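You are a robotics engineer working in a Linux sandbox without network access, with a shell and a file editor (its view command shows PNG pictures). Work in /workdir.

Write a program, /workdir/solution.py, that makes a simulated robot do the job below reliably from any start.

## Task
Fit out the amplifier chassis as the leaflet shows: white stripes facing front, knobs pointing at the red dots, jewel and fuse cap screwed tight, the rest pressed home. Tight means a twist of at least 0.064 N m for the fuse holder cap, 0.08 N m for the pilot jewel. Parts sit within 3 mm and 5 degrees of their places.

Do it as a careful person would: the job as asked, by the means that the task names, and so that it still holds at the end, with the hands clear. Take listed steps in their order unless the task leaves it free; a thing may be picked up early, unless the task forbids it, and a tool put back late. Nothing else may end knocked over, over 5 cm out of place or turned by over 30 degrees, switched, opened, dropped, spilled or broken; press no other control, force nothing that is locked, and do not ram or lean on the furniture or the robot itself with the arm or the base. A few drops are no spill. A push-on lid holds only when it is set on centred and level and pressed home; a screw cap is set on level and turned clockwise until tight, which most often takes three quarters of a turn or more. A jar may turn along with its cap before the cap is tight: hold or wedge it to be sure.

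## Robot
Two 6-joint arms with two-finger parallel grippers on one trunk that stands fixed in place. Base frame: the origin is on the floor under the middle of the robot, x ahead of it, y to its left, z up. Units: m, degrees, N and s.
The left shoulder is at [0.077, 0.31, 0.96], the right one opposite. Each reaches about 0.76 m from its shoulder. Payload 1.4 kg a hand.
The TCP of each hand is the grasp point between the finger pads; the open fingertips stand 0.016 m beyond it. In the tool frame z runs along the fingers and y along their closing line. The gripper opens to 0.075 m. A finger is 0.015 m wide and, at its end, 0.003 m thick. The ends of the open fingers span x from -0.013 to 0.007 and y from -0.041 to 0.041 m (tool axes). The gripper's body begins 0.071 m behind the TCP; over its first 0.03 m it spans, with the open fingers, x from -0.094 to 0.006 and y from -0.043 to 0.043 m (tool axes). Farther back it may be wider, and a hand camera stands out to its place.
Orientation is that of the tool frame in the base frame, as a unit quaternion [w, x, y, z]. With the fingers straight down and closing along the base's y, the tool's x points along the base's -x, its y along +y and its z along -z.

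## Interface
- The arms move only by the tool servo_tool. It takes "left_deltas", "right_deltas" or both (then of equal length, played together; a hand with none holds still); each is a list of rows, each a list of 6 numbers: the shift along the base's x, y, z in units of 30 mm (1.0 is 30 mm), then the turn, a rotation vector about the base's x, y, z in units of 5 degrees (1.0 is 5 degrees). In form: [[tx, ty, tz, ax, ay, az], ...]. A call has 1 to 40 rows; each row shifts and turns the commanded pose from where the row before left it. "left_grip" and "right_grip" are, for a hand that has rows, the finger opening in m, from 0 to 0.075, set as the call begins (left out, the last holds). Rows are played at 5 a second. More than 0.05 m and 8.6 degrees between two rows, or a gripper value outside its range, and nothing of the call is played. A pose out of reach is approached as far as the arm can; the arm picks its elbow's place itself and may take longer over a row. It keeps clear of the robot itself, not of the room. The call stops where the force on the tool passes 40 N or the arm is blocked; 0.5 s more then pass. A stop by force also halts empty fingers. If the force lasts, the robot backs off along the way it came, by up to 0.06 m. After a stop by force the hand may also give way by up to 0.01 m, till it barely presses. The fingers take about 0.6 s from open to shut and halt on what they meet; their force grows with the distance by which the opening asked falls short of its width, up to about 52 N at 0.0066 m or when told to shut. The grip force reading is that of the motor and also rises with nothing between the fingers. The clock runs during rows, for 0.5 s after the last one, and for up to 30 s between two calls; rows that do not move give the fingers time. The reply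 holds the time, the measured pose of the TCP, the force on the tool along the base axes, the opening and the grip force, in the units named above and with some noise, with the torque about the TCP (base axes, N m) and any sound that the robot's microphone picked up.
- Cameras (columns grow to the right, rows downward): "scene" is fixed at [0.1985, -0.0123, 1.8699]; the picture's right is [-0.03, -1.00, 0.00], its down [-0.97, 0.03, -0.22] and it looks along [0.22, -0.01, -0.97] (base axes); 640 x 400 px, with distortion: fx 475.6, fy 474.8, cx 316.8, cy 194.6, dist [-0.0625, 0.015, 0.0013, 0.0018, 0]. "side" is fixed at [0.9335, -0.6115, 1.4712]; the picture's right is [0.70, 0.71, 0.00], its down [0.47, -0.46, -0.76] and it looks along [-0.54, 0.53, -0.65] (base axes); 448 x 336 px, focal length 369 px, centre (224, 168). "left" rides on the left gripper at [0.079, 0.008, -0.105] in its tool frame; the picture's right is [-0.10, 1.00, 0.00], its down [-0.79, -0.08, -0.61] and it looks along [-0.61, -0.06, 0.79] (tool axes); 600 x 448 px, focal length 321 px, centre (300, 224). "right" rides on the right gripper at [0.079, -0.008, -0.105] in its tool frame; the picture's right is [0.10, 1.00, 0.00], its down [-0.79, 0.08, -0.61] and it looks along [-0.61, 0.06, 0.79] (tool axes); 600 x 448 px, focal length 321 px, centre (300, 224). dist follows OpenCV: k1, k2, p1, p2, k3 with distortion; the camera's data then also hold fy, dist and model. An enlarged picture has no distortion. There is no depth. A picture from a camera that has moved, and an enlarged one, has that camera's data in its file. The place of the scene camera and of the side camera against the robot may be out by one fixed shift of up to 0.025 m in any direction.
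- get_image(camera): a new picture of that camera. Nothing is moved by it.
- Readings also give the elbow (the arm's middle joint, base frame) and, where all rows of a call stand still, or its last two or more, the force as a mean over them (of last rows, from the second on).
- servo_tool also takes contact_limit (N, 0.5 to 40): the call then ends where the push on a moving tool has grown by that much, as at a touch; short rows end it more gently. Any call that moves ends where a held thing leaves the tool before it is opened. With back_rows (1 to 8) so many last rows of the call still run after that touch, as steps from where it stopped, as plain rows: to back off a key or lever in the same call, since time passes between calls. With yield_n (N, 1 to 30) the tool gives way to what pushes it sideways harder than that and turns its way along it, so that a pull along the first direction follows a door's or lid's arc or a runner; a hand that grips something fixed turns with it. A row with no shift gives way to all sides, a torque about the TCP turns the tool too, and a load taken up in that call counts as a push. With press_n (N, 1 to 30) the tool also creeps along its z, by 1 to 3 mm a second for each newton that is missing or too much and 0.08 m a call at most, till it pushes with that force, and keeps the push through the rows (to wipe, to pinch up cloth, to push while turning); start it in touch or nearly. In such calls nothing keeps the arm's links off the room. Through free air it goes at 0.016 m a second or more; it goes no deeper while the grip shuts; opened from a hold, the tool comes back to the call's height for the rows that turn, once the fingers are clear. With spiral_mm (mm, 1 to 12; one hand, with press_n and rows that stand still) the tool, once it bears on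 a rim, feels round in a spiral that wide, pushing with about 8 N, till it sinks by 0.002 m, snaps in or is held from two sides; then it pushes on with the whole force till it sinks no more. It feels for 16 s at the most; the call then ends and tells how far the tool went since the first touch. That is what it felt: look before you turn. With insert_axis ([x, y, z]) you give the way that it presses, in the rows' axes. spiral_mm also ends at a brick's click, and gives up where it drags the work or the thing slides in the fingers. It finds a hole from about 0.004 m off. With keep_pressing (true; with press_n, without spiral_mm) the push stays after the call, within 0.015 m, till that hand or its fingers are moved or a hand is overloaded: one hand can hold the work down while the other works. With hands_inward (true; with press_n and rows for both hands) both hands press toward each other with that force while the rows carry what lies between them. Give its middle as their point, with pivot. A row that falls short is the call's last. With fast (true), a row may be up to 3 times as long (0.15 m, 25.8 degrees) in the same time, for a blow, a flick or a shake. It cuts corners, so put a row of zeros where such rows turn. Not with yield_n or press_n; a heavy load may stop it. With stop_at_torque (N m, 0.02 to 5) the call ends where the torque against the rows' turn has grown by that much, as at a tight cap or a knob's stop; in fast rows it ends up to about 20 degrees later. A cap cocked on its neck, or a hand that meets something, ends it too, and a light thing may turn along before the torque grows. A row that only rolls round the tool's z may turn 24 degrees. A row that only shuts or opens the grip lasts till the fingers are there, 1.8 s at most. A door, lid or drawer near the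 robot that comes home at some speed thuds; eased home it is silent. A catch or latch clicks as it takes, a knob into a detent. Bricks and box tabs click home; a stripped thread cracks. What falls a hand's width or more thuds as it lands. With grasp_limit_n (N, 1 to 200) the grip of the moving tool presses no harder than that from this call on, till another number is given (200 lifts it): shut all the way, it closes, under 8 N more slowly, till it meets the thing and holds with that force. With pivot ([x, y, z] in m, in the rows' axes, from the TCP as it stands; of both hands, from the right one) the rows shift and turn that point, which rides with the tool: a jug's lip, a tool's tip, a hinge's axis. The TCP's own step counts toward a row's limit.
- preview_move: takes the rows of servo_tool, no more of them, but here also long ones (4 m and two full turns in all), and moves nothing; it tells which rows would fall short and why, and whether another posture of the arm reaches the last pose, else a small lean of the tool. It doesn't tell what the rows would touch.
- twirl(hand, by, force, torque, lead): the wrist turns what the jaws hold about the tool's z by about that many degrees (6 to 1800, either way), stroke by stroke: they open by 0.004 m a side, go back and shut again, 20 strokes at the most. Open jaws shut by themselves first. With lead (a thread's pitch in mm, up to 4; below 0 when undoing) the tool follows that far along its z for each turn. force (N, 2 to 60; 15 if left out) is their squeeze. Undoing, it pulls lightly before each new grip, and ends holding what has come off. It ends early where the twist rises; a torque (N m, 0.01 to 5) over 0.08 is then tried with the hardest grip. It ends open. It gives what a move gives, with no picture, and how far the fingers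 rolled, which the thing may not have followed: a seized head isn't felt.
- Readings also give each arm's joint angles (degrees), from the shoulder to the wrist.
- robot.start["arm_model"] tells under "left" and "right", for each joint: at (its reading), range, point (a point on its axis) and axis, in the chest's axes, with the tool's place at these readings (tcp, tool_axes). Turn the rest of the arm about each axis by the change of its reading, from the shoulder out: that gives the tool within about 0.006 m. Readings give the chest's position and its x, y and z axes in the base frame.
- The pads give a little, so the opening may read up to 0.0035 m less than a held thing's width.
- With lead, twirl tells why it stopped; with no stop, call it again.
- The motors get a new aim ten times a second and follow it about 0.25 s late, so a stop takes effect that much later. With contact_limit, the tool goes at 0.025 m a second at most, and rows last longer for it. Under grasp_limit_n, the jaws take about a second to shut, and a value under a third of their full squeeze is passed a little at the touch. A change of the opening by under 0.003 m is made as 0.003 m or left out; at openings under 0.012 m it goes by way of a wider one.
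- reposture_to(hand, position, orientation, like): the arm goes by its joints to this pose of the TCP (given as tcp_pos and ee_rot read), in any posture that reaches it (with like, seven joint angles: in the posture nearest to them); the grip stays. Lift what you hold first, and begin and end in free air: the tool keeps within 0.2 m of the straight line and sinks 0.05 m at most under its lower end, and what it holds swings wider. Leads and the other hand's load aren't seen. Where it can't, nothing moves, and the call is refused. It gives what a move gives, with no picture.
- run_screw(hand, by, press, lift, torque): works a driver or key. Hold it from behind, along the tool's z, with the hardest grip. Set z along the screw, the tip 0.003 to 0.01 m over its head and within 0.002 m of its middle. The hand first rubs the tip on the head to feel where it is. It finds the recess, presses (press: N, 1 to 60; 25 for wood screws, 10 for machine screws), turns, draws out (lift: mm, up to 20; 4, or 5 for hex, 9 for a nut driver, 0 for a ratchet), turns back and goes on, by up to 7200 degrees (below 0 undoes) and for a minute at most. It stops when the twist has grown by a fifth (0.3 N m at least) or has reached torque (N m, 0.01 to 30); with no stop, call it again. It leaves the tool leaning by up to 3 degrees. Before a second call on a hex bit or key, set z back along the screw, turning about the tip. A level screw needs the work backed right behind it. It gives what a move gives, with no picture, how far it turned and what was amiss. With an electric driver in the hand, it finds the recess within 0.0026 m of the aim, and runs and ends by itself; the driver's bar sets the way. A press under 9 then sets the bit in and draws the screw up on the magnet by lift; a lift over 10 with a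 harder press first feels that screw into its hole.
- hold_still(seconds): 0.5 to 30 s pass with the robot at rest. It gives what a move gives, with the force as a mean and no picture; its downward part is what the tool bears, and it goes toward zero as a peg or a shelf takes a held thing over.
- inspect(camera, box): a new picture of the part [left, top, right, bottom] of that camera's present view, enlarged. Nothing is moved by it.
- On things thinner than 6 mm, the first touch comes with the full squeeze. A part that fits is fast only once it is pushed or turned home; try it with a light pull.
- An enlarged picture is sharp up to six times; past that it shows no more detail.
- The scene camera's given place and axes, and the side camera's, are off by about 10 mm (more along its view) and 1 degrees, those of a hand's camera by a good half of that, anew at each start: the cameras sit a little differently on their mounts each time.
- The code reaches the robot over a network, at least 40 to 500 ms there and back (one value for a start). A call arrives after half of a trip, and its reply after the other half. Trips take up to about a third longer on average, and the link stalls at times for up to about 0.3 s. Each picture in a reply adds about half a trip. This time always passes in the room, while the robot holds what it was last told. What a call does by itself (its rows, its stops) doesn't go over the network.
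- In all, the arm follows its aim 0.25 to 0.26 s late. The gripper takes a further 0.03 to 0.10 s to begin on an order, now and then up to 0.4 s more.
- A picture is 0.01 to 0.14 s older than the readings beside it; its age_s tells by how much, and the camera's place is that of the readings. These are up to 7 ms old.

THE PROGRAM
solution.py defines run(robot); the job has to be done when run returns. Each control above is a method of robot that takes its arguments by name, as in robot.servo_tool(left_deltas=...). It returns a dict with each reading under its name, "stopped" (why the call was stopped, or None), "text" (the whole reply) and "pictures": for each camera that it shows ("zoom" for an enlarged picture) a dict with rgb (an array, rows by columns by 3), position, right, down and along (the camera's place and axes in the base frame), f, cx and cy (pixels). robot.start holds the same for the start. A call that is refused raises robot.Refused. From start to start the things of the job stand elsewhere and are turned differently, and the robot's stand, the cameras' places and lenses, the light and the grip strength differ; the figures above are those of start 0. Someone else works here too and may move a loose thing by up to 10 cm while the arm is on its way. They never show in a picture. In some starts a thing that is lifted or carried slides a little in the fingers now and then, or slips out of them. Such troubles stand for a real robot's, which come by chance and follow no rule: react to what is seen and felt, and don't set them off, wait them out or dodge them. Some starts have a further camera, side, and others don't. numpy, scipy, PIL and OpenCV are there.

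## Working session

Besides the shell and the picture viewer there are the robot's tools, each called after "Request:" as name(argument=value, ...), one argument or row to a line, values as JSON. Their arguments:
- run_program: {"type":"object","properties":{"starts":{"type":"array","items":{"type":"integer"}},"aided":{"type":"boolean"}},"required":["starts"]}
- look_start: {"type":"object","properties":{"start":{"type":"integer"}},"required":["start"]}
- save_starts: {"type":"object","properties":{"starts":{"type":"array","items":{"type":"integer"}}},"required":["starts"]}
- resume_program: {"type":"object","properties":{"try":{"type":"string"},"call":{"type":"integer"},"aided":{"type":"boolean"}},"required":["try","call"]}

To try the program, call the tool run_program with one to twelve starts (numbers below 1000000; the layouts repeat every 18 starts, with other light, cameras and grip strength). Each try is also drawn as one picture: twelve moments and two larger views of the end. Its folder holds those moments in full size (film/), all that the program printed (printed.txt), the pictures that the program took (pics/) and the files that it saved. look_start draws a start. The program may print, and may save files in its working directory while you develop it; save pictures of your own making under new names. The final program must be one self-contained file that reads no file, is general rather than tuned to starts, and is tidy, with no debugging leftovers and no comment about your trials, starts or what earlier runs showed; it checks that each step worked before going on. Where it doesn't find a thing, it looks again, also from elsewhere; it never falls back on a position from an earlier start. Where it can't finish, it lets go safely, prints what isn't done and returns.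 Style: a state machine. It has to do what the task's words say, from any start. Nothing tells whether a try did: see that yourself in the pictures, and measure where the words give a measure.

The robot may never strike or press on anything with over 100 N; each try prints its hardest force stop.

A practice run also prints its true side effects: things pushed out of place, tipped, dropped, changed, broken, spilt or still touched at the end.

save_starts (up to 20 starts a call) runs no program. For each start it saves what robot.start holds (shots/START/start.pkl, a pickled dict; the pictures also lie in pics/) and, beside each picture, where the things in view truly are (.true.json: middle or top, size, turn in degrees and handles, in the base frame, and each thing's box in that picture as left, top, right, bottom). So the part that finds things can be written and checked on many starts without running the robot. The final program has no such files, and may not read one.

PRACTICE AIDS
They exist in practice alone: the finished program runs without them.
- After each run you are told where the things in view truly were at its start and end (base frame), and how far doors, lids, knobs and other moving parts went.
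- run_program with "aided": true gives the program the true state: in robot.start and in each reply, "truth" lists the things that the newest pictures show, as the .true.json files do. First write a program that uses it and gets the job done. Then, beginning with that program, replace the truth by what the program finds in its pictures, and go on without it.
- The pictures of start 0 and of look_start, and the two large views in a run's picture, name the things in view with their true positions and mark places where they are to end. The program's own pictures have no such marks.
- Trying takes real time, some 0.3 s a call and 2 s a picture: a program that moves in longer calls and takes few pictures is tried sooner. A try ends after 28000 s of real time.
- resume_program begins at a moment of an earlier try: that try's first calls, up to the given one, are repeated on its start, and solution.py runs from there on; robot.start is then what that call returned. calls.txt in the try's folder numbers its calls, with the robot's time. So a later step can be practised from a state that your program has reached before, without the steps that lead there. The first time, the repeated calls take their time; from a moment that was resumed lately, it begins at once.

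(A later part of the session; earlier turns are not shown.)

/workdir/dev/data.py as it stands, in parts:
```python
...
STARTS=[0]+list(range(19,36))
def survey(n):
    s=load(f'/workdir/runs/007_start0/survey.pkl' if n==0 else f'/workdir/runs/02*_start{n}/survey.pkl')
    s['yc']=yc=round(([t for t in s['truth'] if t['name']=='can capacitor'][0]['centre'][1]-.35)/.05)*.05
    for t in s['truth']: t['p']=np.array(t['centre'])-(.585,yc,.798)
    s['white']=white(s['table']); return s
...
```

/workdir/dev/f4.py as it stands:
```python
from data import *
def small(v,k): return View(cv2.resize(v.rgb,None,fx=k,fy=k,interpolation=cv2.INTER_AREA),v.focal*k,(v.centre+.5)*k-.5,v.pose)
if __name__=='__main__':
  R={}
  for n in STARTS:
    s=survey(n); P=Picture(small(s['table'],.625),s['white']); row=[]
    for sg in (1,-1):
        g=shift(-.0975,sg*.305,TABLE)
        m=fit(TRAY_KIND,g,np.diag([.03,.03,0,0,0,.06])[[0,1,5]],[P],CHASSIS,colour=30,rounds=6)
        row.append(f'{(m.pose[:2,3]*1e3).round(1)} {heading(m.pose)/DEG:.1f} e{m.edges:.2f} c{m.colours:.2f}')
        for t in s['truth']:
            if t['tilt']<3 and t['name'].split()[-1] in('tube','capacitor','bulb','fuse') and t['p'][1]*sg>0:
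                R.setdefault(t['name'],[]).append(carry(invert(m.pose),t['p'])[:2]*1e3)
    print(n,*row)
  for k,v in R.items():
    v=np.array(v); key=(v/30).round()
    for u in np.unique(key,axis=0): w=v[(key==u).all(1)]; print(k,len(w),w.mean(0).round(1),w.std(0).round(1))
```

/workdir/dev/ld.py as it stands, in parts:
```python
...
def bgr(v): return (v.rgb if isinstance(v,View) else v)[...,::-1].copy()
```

```bash
cd /workdir; cat dev/x_base.py dev/m_cal.py dev/log.py dev/build.py
```

```text
def park(a): return np.radians([85*SIDES[a.side],-5,75,60,0,0])
def go(a,q,solids,**k):
    if q.shape==(4,4): q=a.model.motor_angles(q)
    assert joint_room(q)>0,(q/DEG)
    r=a.route(q,solids,**k)
    if r is None: raise Trouble('no route')
    return a.follow(r)
SHOTS=[]
def snap(cam,p,r,name=''):
    v=cam.shoot(np.array(p)+r*np.r_[np.eye(3),-np.eye(3)]); SHOTS.append(dict(name=name,view=v,tool=cam.arm.tool if hasattr(cam,'arm') else None)); keep('shots',SHOTS); return v
def say(a,name):
    r=a.reply; txt=[l for l in r['text'].splitlines() if not any(l.startswith(k) for k in("left_","right_","chest","t:","left joints","right joints"))]
    trace(f'{name} #{a.robot.n} t={r["t"]:.1f} w={a.width*1e3:.1f} gf={r[a.side+"_gripper_force"]} F={a.force} M={r[a.side+"_wrist_torque"]} p={(a.tool[:3,3]*1e3).round(1)} aim-read={(gap(a.reading,a.aim)*[1e3,1e3,1e3,57.3,57.3,57.3]).round(1)}',' | '.join(txt)[:300])
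def observe(a,p,solids,az,el=30*DEG,d=(.25,.4)):
    q,eyes=a.outlooks(np.array(p),d,solids,12000); u=np.array([np.cos(az)*np.cos(el),np.sin(az)*np.cos(el),np.sin(el)])
    go(a,q[np.argmax(unit(eyes-p)@u)],solids)
def radial(a,p): d=np.array(p)[:2]-a.model.base[:2,3]; return np.arctan2(d[1],d[0])
def truth(robot,name):
    for t in robot.truth or []:
        if name in t['name']: trace('   truth',t)
LOOSE=[Solid.box((-235,212,-57),(40,397,-41)),Solid.box((-235,-398,-57),(40,-213,-41))]
def force_aim(a,q0,F,point):
    T=forward(q0); R=a.model.base[:3,:3].T; F=R@F; r=R@(point-a.model.tool(q0)[:3,3])
    return q0+jacobian(q0).T@np.r_[F,np.cross(r,F)]/STIFFNESS
def push(a,q0,F,point,rest=2,**k): return a.play(a.steps_through([force_aim(a,q0,np.array(F,float),point)])+[np.zeros(6)]*rest,**k)
def rod(G,r,z0,z1): return np.c_[carry(G,[(0,0,z) for z in np.linspace(z0+r*.7,z1-r*.7,4)]),[r]*4]
def pick(A,P,az,th,s,w,solids,dz=0,**k):
    T=P@shift(z=s)@aimed(az,th*DEG)@shift(z=-dz)
    A.grip(w); go(A,T@shift(z=-.05),solids); A.glide(T@shift(z=-.004)); A.settle(T,.8*MM,3)
    A.grip(0,2,**k); say(A,'shut'); G=invert(A.tool)@P; G[1,3]=0
    A.glide(shift(z=.035)@A.tool); say(A,'lifted'); snap(A.camera,A.tool[:3,3],.045,'held'); return G
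def tryin(A,B,G,S,depth,offs,name):
    "S: seated pose"
    for o in offs:
        H=shift(o[0]*MM,o[1]*MM,depth+.003)@S@invert(G); A.glide(shift(z=.003)@H); A.settle(H,.5*MM,4); e0=(A.tool@G)[:3,3]-S[:3,3]
        if o==offs[-1] and B: snap(B.camera,S[:3,3]+(0,0,.015),.028,'hover')
        A.step(np.array([0,0,-depth-.007,0,0,0]),1,5); P=A.tool@G
        trace(name,'off',(e0*1e3).round(1),'-> end',((P[:3,3]-S[:3,3])*1e3).round(1),'F',A.force,'IN' if P[2,3]-S[2,3]<.002 else 'stuck')
    if B: snap(B.camera,S[:3,3]+(0,0,.015),.028,'in')
def home(A,B,point,name,Fs=range(4,28,2)):
    q0=A.q.copy()
    for F in Fs:
        f=A.thrust(q0,F,point)
        if f is None: trace('too much',F); break
        st=A.press(q0,f,point)
        if st or 'heard' in A.reply['text']: say(A,f'{name} F{F} {f}'); break
    else: say(A,'no snap')
    A.press(q0,(0,0,-1),point,0)
def release(A,w,back=.05): A.grip(w,2); A.glide(A.tool@shift(z=-back))
def descend(A,tool,heights=(.016,.010,.006,.003),along=UP):
    "closed-loop approach; returns slack estimate"
    A.glide(shift(*along*(heights[0]+.008))@tool); est=A.slack*0
    for i,h in enumerate(heights):
        T=shift(*along*h)@tool; q=A.model.motor_angles(T)
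        A.play(A.steps_through([(A.q+A.slack+q+est)/2,q+est])); est=est+(A.slack-est)*(1 if i==0 else .7)
    return est,gap(A.tool,T)
def scan(A,G,S,depth,off,F=1.8,tilt=0,zig=5,span=3,n=16,per=2):
    u=unit(A.tool[:3,2]*[1,1,0]); u=np.array([np.cos(radial(A,S[:3,3])),np.sin(radial(A,S[:3,3])),0]); w=np.cross(UP,u)
    R=shift(z=depth)@S; R=advance(R,np.r_[(u*off[0]+w*off[1])*MM,w*tilt*DEG]); Gi=invert(G)
    est,e=descend(A,shift(*-u*span*MM)@R@Gi,(.013,.007,.0035))
    qs=[]
    for k in range(-2,n+1):
        z=zig*([1,-1][k%2] if per==1 else [1,1,-1,-1][k%4] if per==2 else [0,1,0,-1][k%4])*(0<=k<n)
        P=shift(*(u*span*(2*max(k,0)/n-1)+w*z)*MM)@R; q=A.model.motor_angles(P@Gi)
        qs.append(q+est+A.give(q,-UP*F*min(1,(k+2)/2),P[:3,3]))
    A.play(A.steps_through(qs)); d1=(A.tool@G)[:3,3]-S[:3,3]
    P=frame(S[:3,:3],(A.tool@G)[:3,3]); qs=[]
    for k in range(6):
        Q=shift(*w*MM*[2,-2,2,-2,0,0][k]-UP*.0025*min(k+1,5)/5)@P; q=A.model.motor_angles(Q@Gi); qs.append(q+est+A.give(q,-UP*F,Q[:3,3]))
    A.play(A.steps_through(qs)); d2=(A.tool@G)[:3,3]-S[:3,3]
    c=lambda d:(np.array([d@u,d@w,d[2]])*1e3).round(1)
    ok=d2[2]<depth-.0025
    trace(f'tilt{tilt} zig{zig} per{per} F{F} off{off} hover err',c(e[:3]),'scan',c(d1),'then',c(d2),'IN' if ok else '--')
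    return ok,est
def lift(A,est,h):
    q=A.model.motor_angles(shift(z=h)@A.tool); A.play(A.steps_through(np.linspace(A.q+A.slack*0+est,q+est,4)))

def insert(A,G,D,depth,**k):
    for off in ((0,0),(0,2),(0,-2),(3,0),(-3,0)):
        ok,est=scan(A,G,D,depth,off,**dict(dict(zig=7,F=1.0),**k))
        if ok: return est
        lift(A,est,depth+.008)
    raise Trouble('not in')
def ramp(A,G,point,Fs,name=''):
    q0=A.q.copy(); zs=[]
    for F in Fs:
        f=A.thrust(q0,F,point)
        if f is None: trace('too much',F); break
        st=A.press(q0,f,point); zs.append((F,round((A.tool@G)[2,3]*1e3,1)))
        if st or 'heard' in A.reply['text']: say(A,f'{name} F{F} {f}'); break
    A.press(q0,(0,0,-1),point,1); trace(name,'ramp',' '.join(f'{a}:{b}' for a,b in zs),'rest',round((A.tool@G)[2,3]*1e3,1),'lean',f)
    return q0
def pull(A,G,F=2.5):
    q0=A.q.copy(); P=A.tool@G; A.press(q0,(0,0,F),P[:3,3],2); d=((A.tool@G)[2,3]-P[2,3])*1e3
    trace('pull',F,'rise',round(d,1))
    if d<3: A.press(q0,(0,0,0),P[:3,3],1)
    return d<3
def sink(A,G,D,est,F=1.5):
    zs=[]
    for i in range(8):
        P=A.tool@G; qs=[]; w=np.cross(UP,unit(A.tool[:3,2]*[1,1,0]))
        for k,z in enumerate((.4,-.4,0)):
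            Q=frame(D[:3,:3],P[:3,3]-UP*.001*(k+1)); q=A.model.motor_angles(Q@invert(G)); qs.append(q+est+A.give(q,-UP*F+w*z,Q[:3,3]))
        A.play(A.steps_through(qs)); zs.append(round((A.tool@G)[2,3]*1e3,1))
        if P[2,3]-(A.tool@G)[2,3]<.0005: break
    trace('sink',*zs)
def tz(B,p,name):
    B.camera.shoot(np.array(p)+.03*np.r_[np.eye(3),-np.eye(3)])
    t=[t for t in B.robot.truth if name in t['name'] and np.hypot(t['centre'][0]-.585-p[0],t['centre'][1]-.05-p[1])<.03]
    return t and (round(t[0]['foot_top_z'][0]*1e3-798),t[0]['yaw'],t[0]['tilt'])
def ramp2(A,B,G,point,Fs,name):
    q0=A.q.copy(); zs=[]
    for F in Fs:
        f=A.thrust(q0,F,point)
        if f is None: trace('too much',F); break
        st=A.press(q0,f,point); txt=A.reply['text']; zs.append(f'{F}:{(A.tool@G)[2,3]*1e3:.1f}/{tz(B,point,name)}'.replace(' ',''))
        if st or 'heard' in txt: say(A,f'{name} F{F} {f}'); break
    A.press(q0,(0,0,-1),point,1); trace(name,'ramp',*zs,'rest',round((A.tool@G)[2,3]*1e3,1),tz(B,point,name),'lean',f)
def shove(A,q0,f,point,pre=.4,hold=1,name=''):
    f=np.array(f,float); g=A.give(q0,f,point); aims=[A.aim]+[A.origin@forward(q0+g*k) for k in (pre/2,pre,pre,1,*[1]*hold,pre,.03)]
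    steps=[]
    for a,b in zip(aims,aims[1:]):
        s=gap(a,b); n=int(max(np.linalg.norm(s[:3])/.145,np.linalg.norm(s[3:])/(25*DEG)))+1; steps+=[s/n]*n
    st=A.play(steps,fast=True); say(A,f'{name} shove {f.round(1)} give {(g/DEG).round(1)} rows {len(steps)} stop={st}')
    return st
def shoves(A,B,G,p,name,Fs=(12,16,20,24,28,32,36,40),lean=10):
    q0=A.q.copy(); a=radial(A,p); u=np.array([np.cos(a),np.sin(a),0]); log=[]
    for F in Fs:
        f=F*(u*np.tan(lean*DEG)-UP); g=A.give(q0,f,p); aims=[A.aim]+[A.origin@forward(q0+g*k) for k in (.2,.4,.4,1,1,.4,.03)]; steps=[]
        for a_,b in zip(aims,aims[1:]):
            s=gap(a_,b); n=int(max(np.linalg.norm(s[:3])/.145,np.linalg.norm(s[3:])/(25*DEG)))+1; steps+=[s/n]*n
        st=A.play(steps,fast=True); h='heard' in A.reply['text']; log.append(f'{F}:{(A.tool@G)[2,3]*1e3:.1f}/{tz(B,p,name)}{st or ""}'.replace(' ',''))
        if h or st: break
    trace(name,'shoves',*log,'give',(g/DEG).round(1)); return h
def put(A,G,D,w,solids,load):
    go(A,shift(z=.025)@D@invert(G),solids,load=load); est,e=descend(A,D@invert(G),(.010,.005,.002,-.001,-.004)); release(A,w)
def strokes(A,B,D,G,w,n,name,force,span=100,F=2):
    T0=D@invert(G); azs=np.arange(-150,151,5)
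    ok=joint_room(A.model.motor_angles(shift(*D[:3,3])@turn(2,azs*DEG)@shift(*-D[:3,3])@T0))>6*DEG
    i=j=30
    while ok[i-1] and i>1: i-=1
    while j<59 and ok[j+1]: j+=1
    hi=min(azs[j],span/2); lo=max(azs[i],hi-span); trace('range',azs[i],azs[j],'use',lo,hi); cur=0; stuck=0; last=None
    def arc(a,b,F,rest=0,**k):
        P=D@turn(2,np.linspace(a,b,int(abs(b-a)/8)+2)[1:]*DEG); qs=A.model.motor_angles(P@invert(G))
        return A.play(A.steps_through([q+A.give(q,-UP*F,D[:3,3]) for q in qs])+[np.zeros(6)]*rest,**k)
    for s in range(n):
        if s: A.grip(w,1); arc(cur,hi,0); cur=hi
        f=force(stuck); A.grip(0,2,grasp_limit_n=f); st=arc(cur,lo,F); cur=lo; t=tz(B,D[:3,3],name)
        d=(last[1]-t[1])%360 if last and t else None; last=t
        if d is not None and (d<.6*(hi-lo) or d>330): stuck+=1
        trace(name,s,'t',round(A.robot.t),'grip',f,A.reply[A.side+'_gripper_force'],round(A.width*1e3,1),'turned',d,'M',A.reply[A.side+"_wrist_torque"],'lag',round(wrap(heading(A.tool@G)-heading(D)-lo*DEG)/DEG,1),'z',round((A.tool@G)[2,3]*1e3,1),t,st or '')
        if stuck>6 or 'crack' in A.reply['text']: break
    A.grip(w,1,grasp_limit_n=200)
def park(a): return np.radians([85*SIDES[a.side],-5,75,60,0,0])
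def go(a,q,solids,**k):
    r=a.route(q,solids,**k)
    if r is None: raise Trouble('no route')
    return a.follow(r)
def calibrate(a,L,solids,n=8):
    target=np.array([-.03,0,0]); q,eyes=a.outlooks(target,(.2,.34),solids,12000)
    d=np.linalg.norm(eyes-target,axis=1); el=np.arcsin(eyes[:,2]/d)
    ok=(el>22*DEG)&(np.abs(q[:,4])<60*DEG)&(np.abs(q[:,5])<85*DEG); q,d,el,eyes=q[ok],d[ok],el[ok],eyes[ok]
    first=np.argmin(np.abs(el-60*DEG)+8*np.abs(d-.26)+.2*np.abs(q[:,4:]).sum(1))
    trace(a.side,'cands',len(q),'first',q[first]/DEG,d[first],el[first]/DEG)
    go(a,q[first],solids)
    v=a.camera.take(a.camera.whole.centre,1.05)
    f=L.locate(v,.22,np.arange(-8,9,4)*DEG,[.92,1,1.08],(.03,.1))
    if not f: raise Trouble('first')
    a.model.learn(a.q,a.lag,*f[:2]); seen=[a.q]
    for i in range(n):
        q,eyes=a.outlooks(target,(.18,.36),solids,12000)
        d=np.linalg.norm(eyes-target,axis=1); el=np.arcsin(eyes[:,2]/d)
        q=q[(el>20*DEG)&(np.abs(q[:,4])<60*DEG)&(np.abs(q[:,5])<85*DEG)]
        D=np.linalg.norm((q[:,None]-np.array(seen))*[1,1,1,1,1,.6],axis=-1)
        k=np.argmax(np.minimum(D.min(1),.35+.3*i)-.25*D[:,-1])
        go(a,q[k],solids); seen.append(a.q)
        v=a.camera.shoot(L.points); pre=a.tool
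        f=a.sight(L,v,(.015,.05),True)
        trace(i,'t',round(a.robot.t,1),(q[k]/DEG).round(),f and f[2],(gap(pre,a.tool)*[1e3,1e3,1e3,57.3,57.3,57.3]).round(2))
    trace((a.model.values*np.r_[[1e3]*3,[57.3]*9,[1e3]*3,[57.3]*15]).round(2))
def run(robot):
    robot=Logged(robot); base=shift(-.585,0,-.797); L=Lettering()
    arms=[Arm(robot,s,base) for s in SIDES]
    for a in arms: a.follow([park(a)])
    cam=FixedCamera(robot,'scene',base)
    if not cam.register(L): print('not registered'); return
    base=cam.pose@invert(cam.whole.pose); base=frame(turn(2,heading(base))[:3,:3],base[:3,3])
    for a in arms: a.model.nominal_base=base@a.origin
    out=dict(base=base,table=cam.map(-.046,base[:2,3]+(.27,-.64),base[:2,3]+(.80,.68),1600),truth=robot.truth,close=[])
    solids=CHASSIS+[Solid.box((-300,200,-57),(150,600,50)),Solid.box((-300,-600,-57),(150,-200,0))]
    for a in arms:
        calibrate(a,L,solids)
        B=a.model.base@invert(a.origin); out[a.side]=B
        for t in out['truth']:
            c=np.array(t['centre'])
            if (c[1]-.05)*SIDES[a.side]<0 or 'lead' in t['name']: continue
            p=c-(.585,-base[1,3],.797)
            q,eyes=a.outlooks(p,(.17,.25),solids)
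            if not len(q): trace('no outlook',t['name']); continue
            el=np.arcsin(unit(eyes-p)[:,2]); k=np.argmin(np.abs(el-45*DEG)+.5*np.abs(q-a.q).max(1))
            go(a,q[k],solids); r=max(t['size'])/2+.014
            out['close'].append(dict(name=t['name'],p=p,view=a.camera.shoot(p+r*np.r_[np.eye(3),-np.eye(3)])))
        if a.side=='left':
            T=shift(-.15,.1,.06)@aimed(-.4,50*DEG); go(a,a.model.motor_angles(T),solids); a.settle(T,.1*MM,6)
            for d in ((.002,0,0),(0,.002,0),(0,0,-.002),(0,-.001,0),(0,0,-.02)):
                T=shift(*d)@T; trace('step',d); a.settle(T,.15*MM,4)
        go(a,park(a),solids)
    trace('end',robot.n,robot.t)
    keep('survey',out); save_state('cal',dict(arms=arms,cam=cam,n=robot.n))
import pickle, time, os
np.set_printoptions(precision=4,suppress=True,linewidth=170)
_T=open('trace.txt','w')
def trace(*a):
    print(*a,file=_T,flush=True)
class Logged:
    def __init__(s,r): s._r=r; s.start=r.start; s.Refused=r.Refused; s.n=0; s.t=0; s.truth=None
    def __getattr__(s,name):
        def f(**k):
            r=getattr(s._r,name)(**k); s.n+=1; s.t=r.get('t',s.t); s.truth=r.get('truth',s.truth)
            if 'heard' in r['text']: trace('   >>> #',s.n,[l for l in r['text'].splitlines() if 'heard' in l])
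            return r
        return f
def keep(name,obj):
    def enc(o):
        if isinstance(o,View): return dict(png=cv2.imencode('.png',o.rgb)[1],focal=o.focal,centre=o.centre,pose=o.pose)
        if isinstance(o,dict): return {k:enc(v) for k,v in o.items()}
        if isinstance(o,(list,tuple)): return [enc(v) for v in o]
        return o
    pickle.dump(enc(obj),open(name+'.pkl','wb'))
class _P(pickle.Pickler):
    def persistent_id(s,o):
        if isinstance(o,Logged): return 'robot'
        if isinstance(o,type) and globals().get(o.__name__) is o: return 'class:'+o.__name__
        if type(o).__name__=='Kind': return 'kind:'+o.name
        if isinstance(o,Lettering): return 'lettering'
def save_state(name,obj):
    with open(name+'.state','wb') as f: _P(f).dump(obj)
def load_state(path,robot):
    import glob
    class U(pickle.Unpickler):
        def persistent_load(s,i):
            if i=='robot': return robot
            if i=='lettering': return Lettering()
            k,n=i.split(':'); return globals()[n] if k=='class' else KINDS[n]
    return U(open(glob.glob('/workdir/runs/'+path+'.state')[0],'rb')).load()
def aimed(yaw,pitch,roll=0): return turn(2,yaw)@turn(1,np.pi-pitch)@turn(2,roll)
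"""build.py [main.py] : concatenates src/ (+ dev logging unless 'final') into solution.py and dev/sol.py"""
import sys,glob,base64,zlib,textwrap,re,numpy as np
def source():
    s=''.join(open(f).read() for f in sorted(glob.glob('/workdir/src/*.py')))
    ink=np.load('/workdir/dev/ink_b.npy')>.45
    b=base64.b64encode(zlib.compress(np.packbits(ink).tobytes(),9)).decode()
    s=s.replace('@@LETTERING@@','\n'.join(textwrap.wrap(b,116)))
    for m in set(re.findall(r'@@(\w+)@@',s)): s=s.replace(f'@@{m}@@',open(f'/workdir/dev/{m}.txt').read().strip())
    return s
if __name__=='__main__':
    s=source(); open('/workdir/dev/sol.py','w').write(s)
    if sys.argv[1:]==['final']:
        s=''.join(l for l in s.splitlines(True) if '#DEV' not in l)
        s=re.sub(r'\n{4,}','\n\n\n',s); open('/workdir/solution.py','w').write(s.rstrip()+'\n')
    elif sys.argv[1:]:
        for f in sys.argv[1:]: s+='\n'+open('/workdir/dev/'+f).read()
        open('/workdir/solution.py','w').write(s)
    print(len(s.splitlines()),'lines')
```

```bash
cd /workdir; cat dev/data.py dev/f5.py dev/m_survey.py dev/ld.py; ls runs
```

```text
from ld import *
import time
STARTS=[0]+list(range(19,36))
def survey(n):
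    s=load(f'/workdir/runs/007_start0/survey.pkl' if n==0 else f'/workdir/runs/02*_start{n}/survey.pkl')
    s['yc']=yc=round(([t for t in s['truth'] if t['name']=='can capacitor'][0]['centre'][1]-.35)/.05)*.05
    for t in s['truth']: t['p']=np.array(t['centre'])-(.585,yc,.798)
    s['white']=white(s['table']); return s
PL=np.array([(x,y,0) for x in np.linspace(-.09,.02,12) for y in np.linspace(-.16,.16,30)])
def white(v):
    p=v.project(PL); p=p[v.shows(p)].astype(int); return np.median(v.rgb[p[:,1],p[:,0]],0)
def axes(yaw,tilt): return turn(2,yaw)@turn(1,tilt)
def draw(im,view,kind,pose,col=(0,255,0),solids=None,k=1):
    class P: pass
    p=Picture.__new__(Picture); p.view=view; p.balls=(); p.shown=np.ones(view.rgb.shape[:2],np.float32)
    l=Look(p,kind,pose,solids)
    for u in (view.project(carry(pose,l.points))+.5)*k-.5: cv2.circle(im,tuple((u*8).astype(int)),6,col,-1,cv2.LINE_AA,3)
    return im
def crop(view,p,r,size=300):
    u=view.project(p); h=r*view.focal/view.depth(p); k=size/(2*h)
    M=np.array([[k,0,size/2-k*u[0]],[0,k,size/2-k*u[1]]])
    return View(cv2.warpAffine(view.rgb,M,(size,size),flags=cv2.INTER_CUBIC),view.focal*k,k*(view.centre-u)+size/2,view.pose)
def tile(view,kind,pose,size=240,**k):
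    v=crop(view,carry(pose,(0,0,kind.length/2)),kind.length/2+.012,size); return draw(bgr(v),v,kind,pose,**k)
from f4 import *
from multiprocessing import Pool
cv2.setNumThreads(1)
K=float(sys.argv[1]) if sys.argv[1:] else .625
def one(n):
    s=survey(n); t0=time.process_time(); P=Picture(small(s['table'],K),s['white']); B=Bench(); B.find_trays(P); log=[]; stats=[]
    for part in B.parts:
        m=B.search(part,P); k=part.kind
        ts=[t for t in s['truth'] if t['name']==k.name]
        if m is None: log.append(f'  {n} MISSING {k.name} '+str([(round(o.score*1e3),int(o.edges*100),int(o.colours*100),int(o.share*100)) for o in B.options])); continue
        part.pose=m.pose
        if not ts: continue
        t=min(ts,key=lambda t:length(t['p']-k.middle(m.pose))); d=(k.middle(m.pose)-t['p'])*1e3; dt=np.degrees(np.arccos(m.pose[2,2]))-t['tilt']
        stats.append((k.name,m.score*1e3,m.edges,m.colours,*d,dt,True))
        if (length(d)>2.5 or abs(dt)>5) and not (k is KNOB and length(d)>30): log.append(f'  {n} {k.name} d={d.round(1)} dtilt={dt:.0f} (true {t["tilt"]}) s={m.score*1e3:.0f} e={m.edges:.2f} c={m.colours:.2f} sh={m.share:.2f}')
    dt=time.process_time()-t0
    for k in KINDS.values():
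        B.search(Part(k),P)
        for o in B.options:
            if o.share>.3: stats.append((k.name,o.score*1e3,o.edges,o.colours,0,0,0,0,False))
    return n,log,stats,dict(trays=B.trays,parts=[(p.kind.name,p.pose) for p in B.parts]),dt
if __name__=='__main__':
    R=Pool(2).map(one,STARTS,1)
    for r in R:
        for l in r[1]: print(l)
    print('time',np.mean([r[4] for r in R]))
    pickle.dump({r[0]:r[3] for r in R},open('bench.pkl','wb'))
    S=[x for r in R for x in r[2]]; pickle.dump(S,open('stats.pkl','wb'))
    for name in KINDS:
        T=np.array([x[1:8] for x in S if x[0]==name and x[8]]); F=np.array([x[1:8] for x in S if x[0]==name and not x[8]]).reshape(-1,7)
        q=lambda a,p:np.percentile(a,p).round(2) if len(a) else None
        print(f'{name:16} true s{q(T[:,0],[0,10,50]).round()} e{q(T[:,1],[0,10,50])} c{q(T[:,2],[0,10,50])} | false s{q(F[:,0],[50,100])} e{q(F[:,1],[50,100])} c{q(F[:,2],[50,100])}')
def aimed(yaw,pitch,roll=0): return turn(2,yaw)@turn(1,np.pi-pitch)@turn(2,roll)
def register(cam,L):
    v=cam.map(0,(-.17,-.36),(.17,.36),1200)
    f=L.locate(v,.2,np.radians(np.arange(-12,13,3)),[1],(.03,.03))
    if not f: return None
    cam.pose=f[0]@invert(v.pose)@cam.pose
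    for res in (2400,):
        v=cam.map(0,(-.1,-.17),(.05,.17),res); f=L.refine(v,(.05,.05),False)
        cam.pose=f[0]@invert(v.pose)@cam.pose
    trace(cam.name,f[2],np.sqrt(np.diag(f[1])))
    return v
def run(robot):
    robot=Logged(robot); base=shift(-.59,-.05,-.8); L=Lettering()
    arms=[Arm(robot,s,base) for s in SIDES]
    for a in arms: a.follow([np.radians([85*SIDES[a.side],-5,75,60,0,0])])
    out={}
    for n in('scene','side'):
        if n not in robot.start['pictures']: continue
        cam=FixedCamera(robot,n,base); v=register(cam,L)
        if v is None: print(n,'not registered'); continue
        B=cam.pose@invert(cam.whole.pose); o=B[:2,3]
        out[n]=dict(plate=v,base=B,table=cam.map(-.046,o+(.27,-.64),o+(.80,.68),1600))
    out['truth']=robot.truth
    keep('survey',out)
import sys,pickle,glob,cv2,numpy as np
sys.path.insert(0,'/workdir/dev')
from sol import *
from mont import mont
np.set_printoptions(precision=4,suppress=True,linewidth=170)
def dec(o):
    if isinstance(o,dict) and 'png' in o: return View(cv2.imdecode(o['png'],1),o['focal'],o['centre'],o['pose'])
    if isinstance(o,dict): return {k:dec(v) for k,v in o.items()}
    if isinstance(o,(list,tuple)): return [dec(v) for v in o]
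    return o
def load(p): return dec(pickle.load(open(glob.glob(p)[0],'rb')))
def bgr(v): return (v.rgb if isinstance(v,View) else v)[...,::-1].copy()
003_start0
004_start0
004_start4
005_start0
006_start0
006_start11
007_start0
008_start0
009_start0
010_start0
011_start0
012_start0
013_start0
014_start0
015_start0
016_start0
017_start0
018_start0
019_start0
020_start0
021_start0
022_start0
023_start19
023_start20
023_start21
023_start22
023_start23
023_start24
023_start25
023_start26
023_start27
024_start28
024_start29
024_start30
024_start31
024_start32
024_start33
024_start34
024_start35
```

View /workdir/start0/pics/000_scene.png

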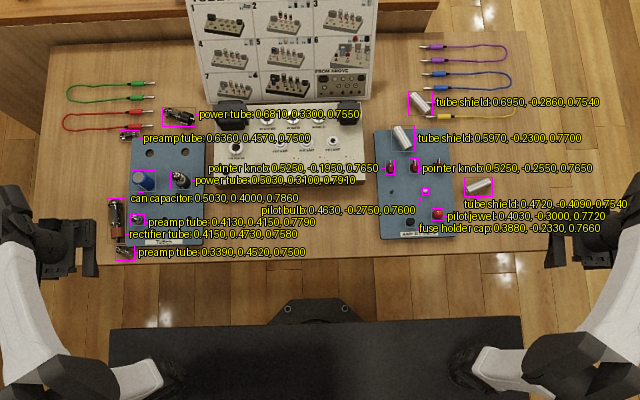

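```bash
cd /workdir/dev; cat > g0.py <<'E'
from data import *
ims=[]
for n in STARTS[:9]:
    s=survey(n); v=s['table']; im=cv2.resize(bgr(v),None,fx=.31,fy=.31,interpolation=cv2.INTER_AREA); cv2.putText(im,str(n),(5,20),0,.7,(0,255,0),2); ims.append(im)
h=min(i.shape[0] for i in ims); w=min(i.shape[1] for i in ims)
cv2.imwrite('v/a.png',np.vstack([np.hstack([i[:h,:w] for i in ims[r*3:r*3+3]]) for r in range(3)]))
print(h,w)
E
python3 g0.py
```

```text
263 655
```

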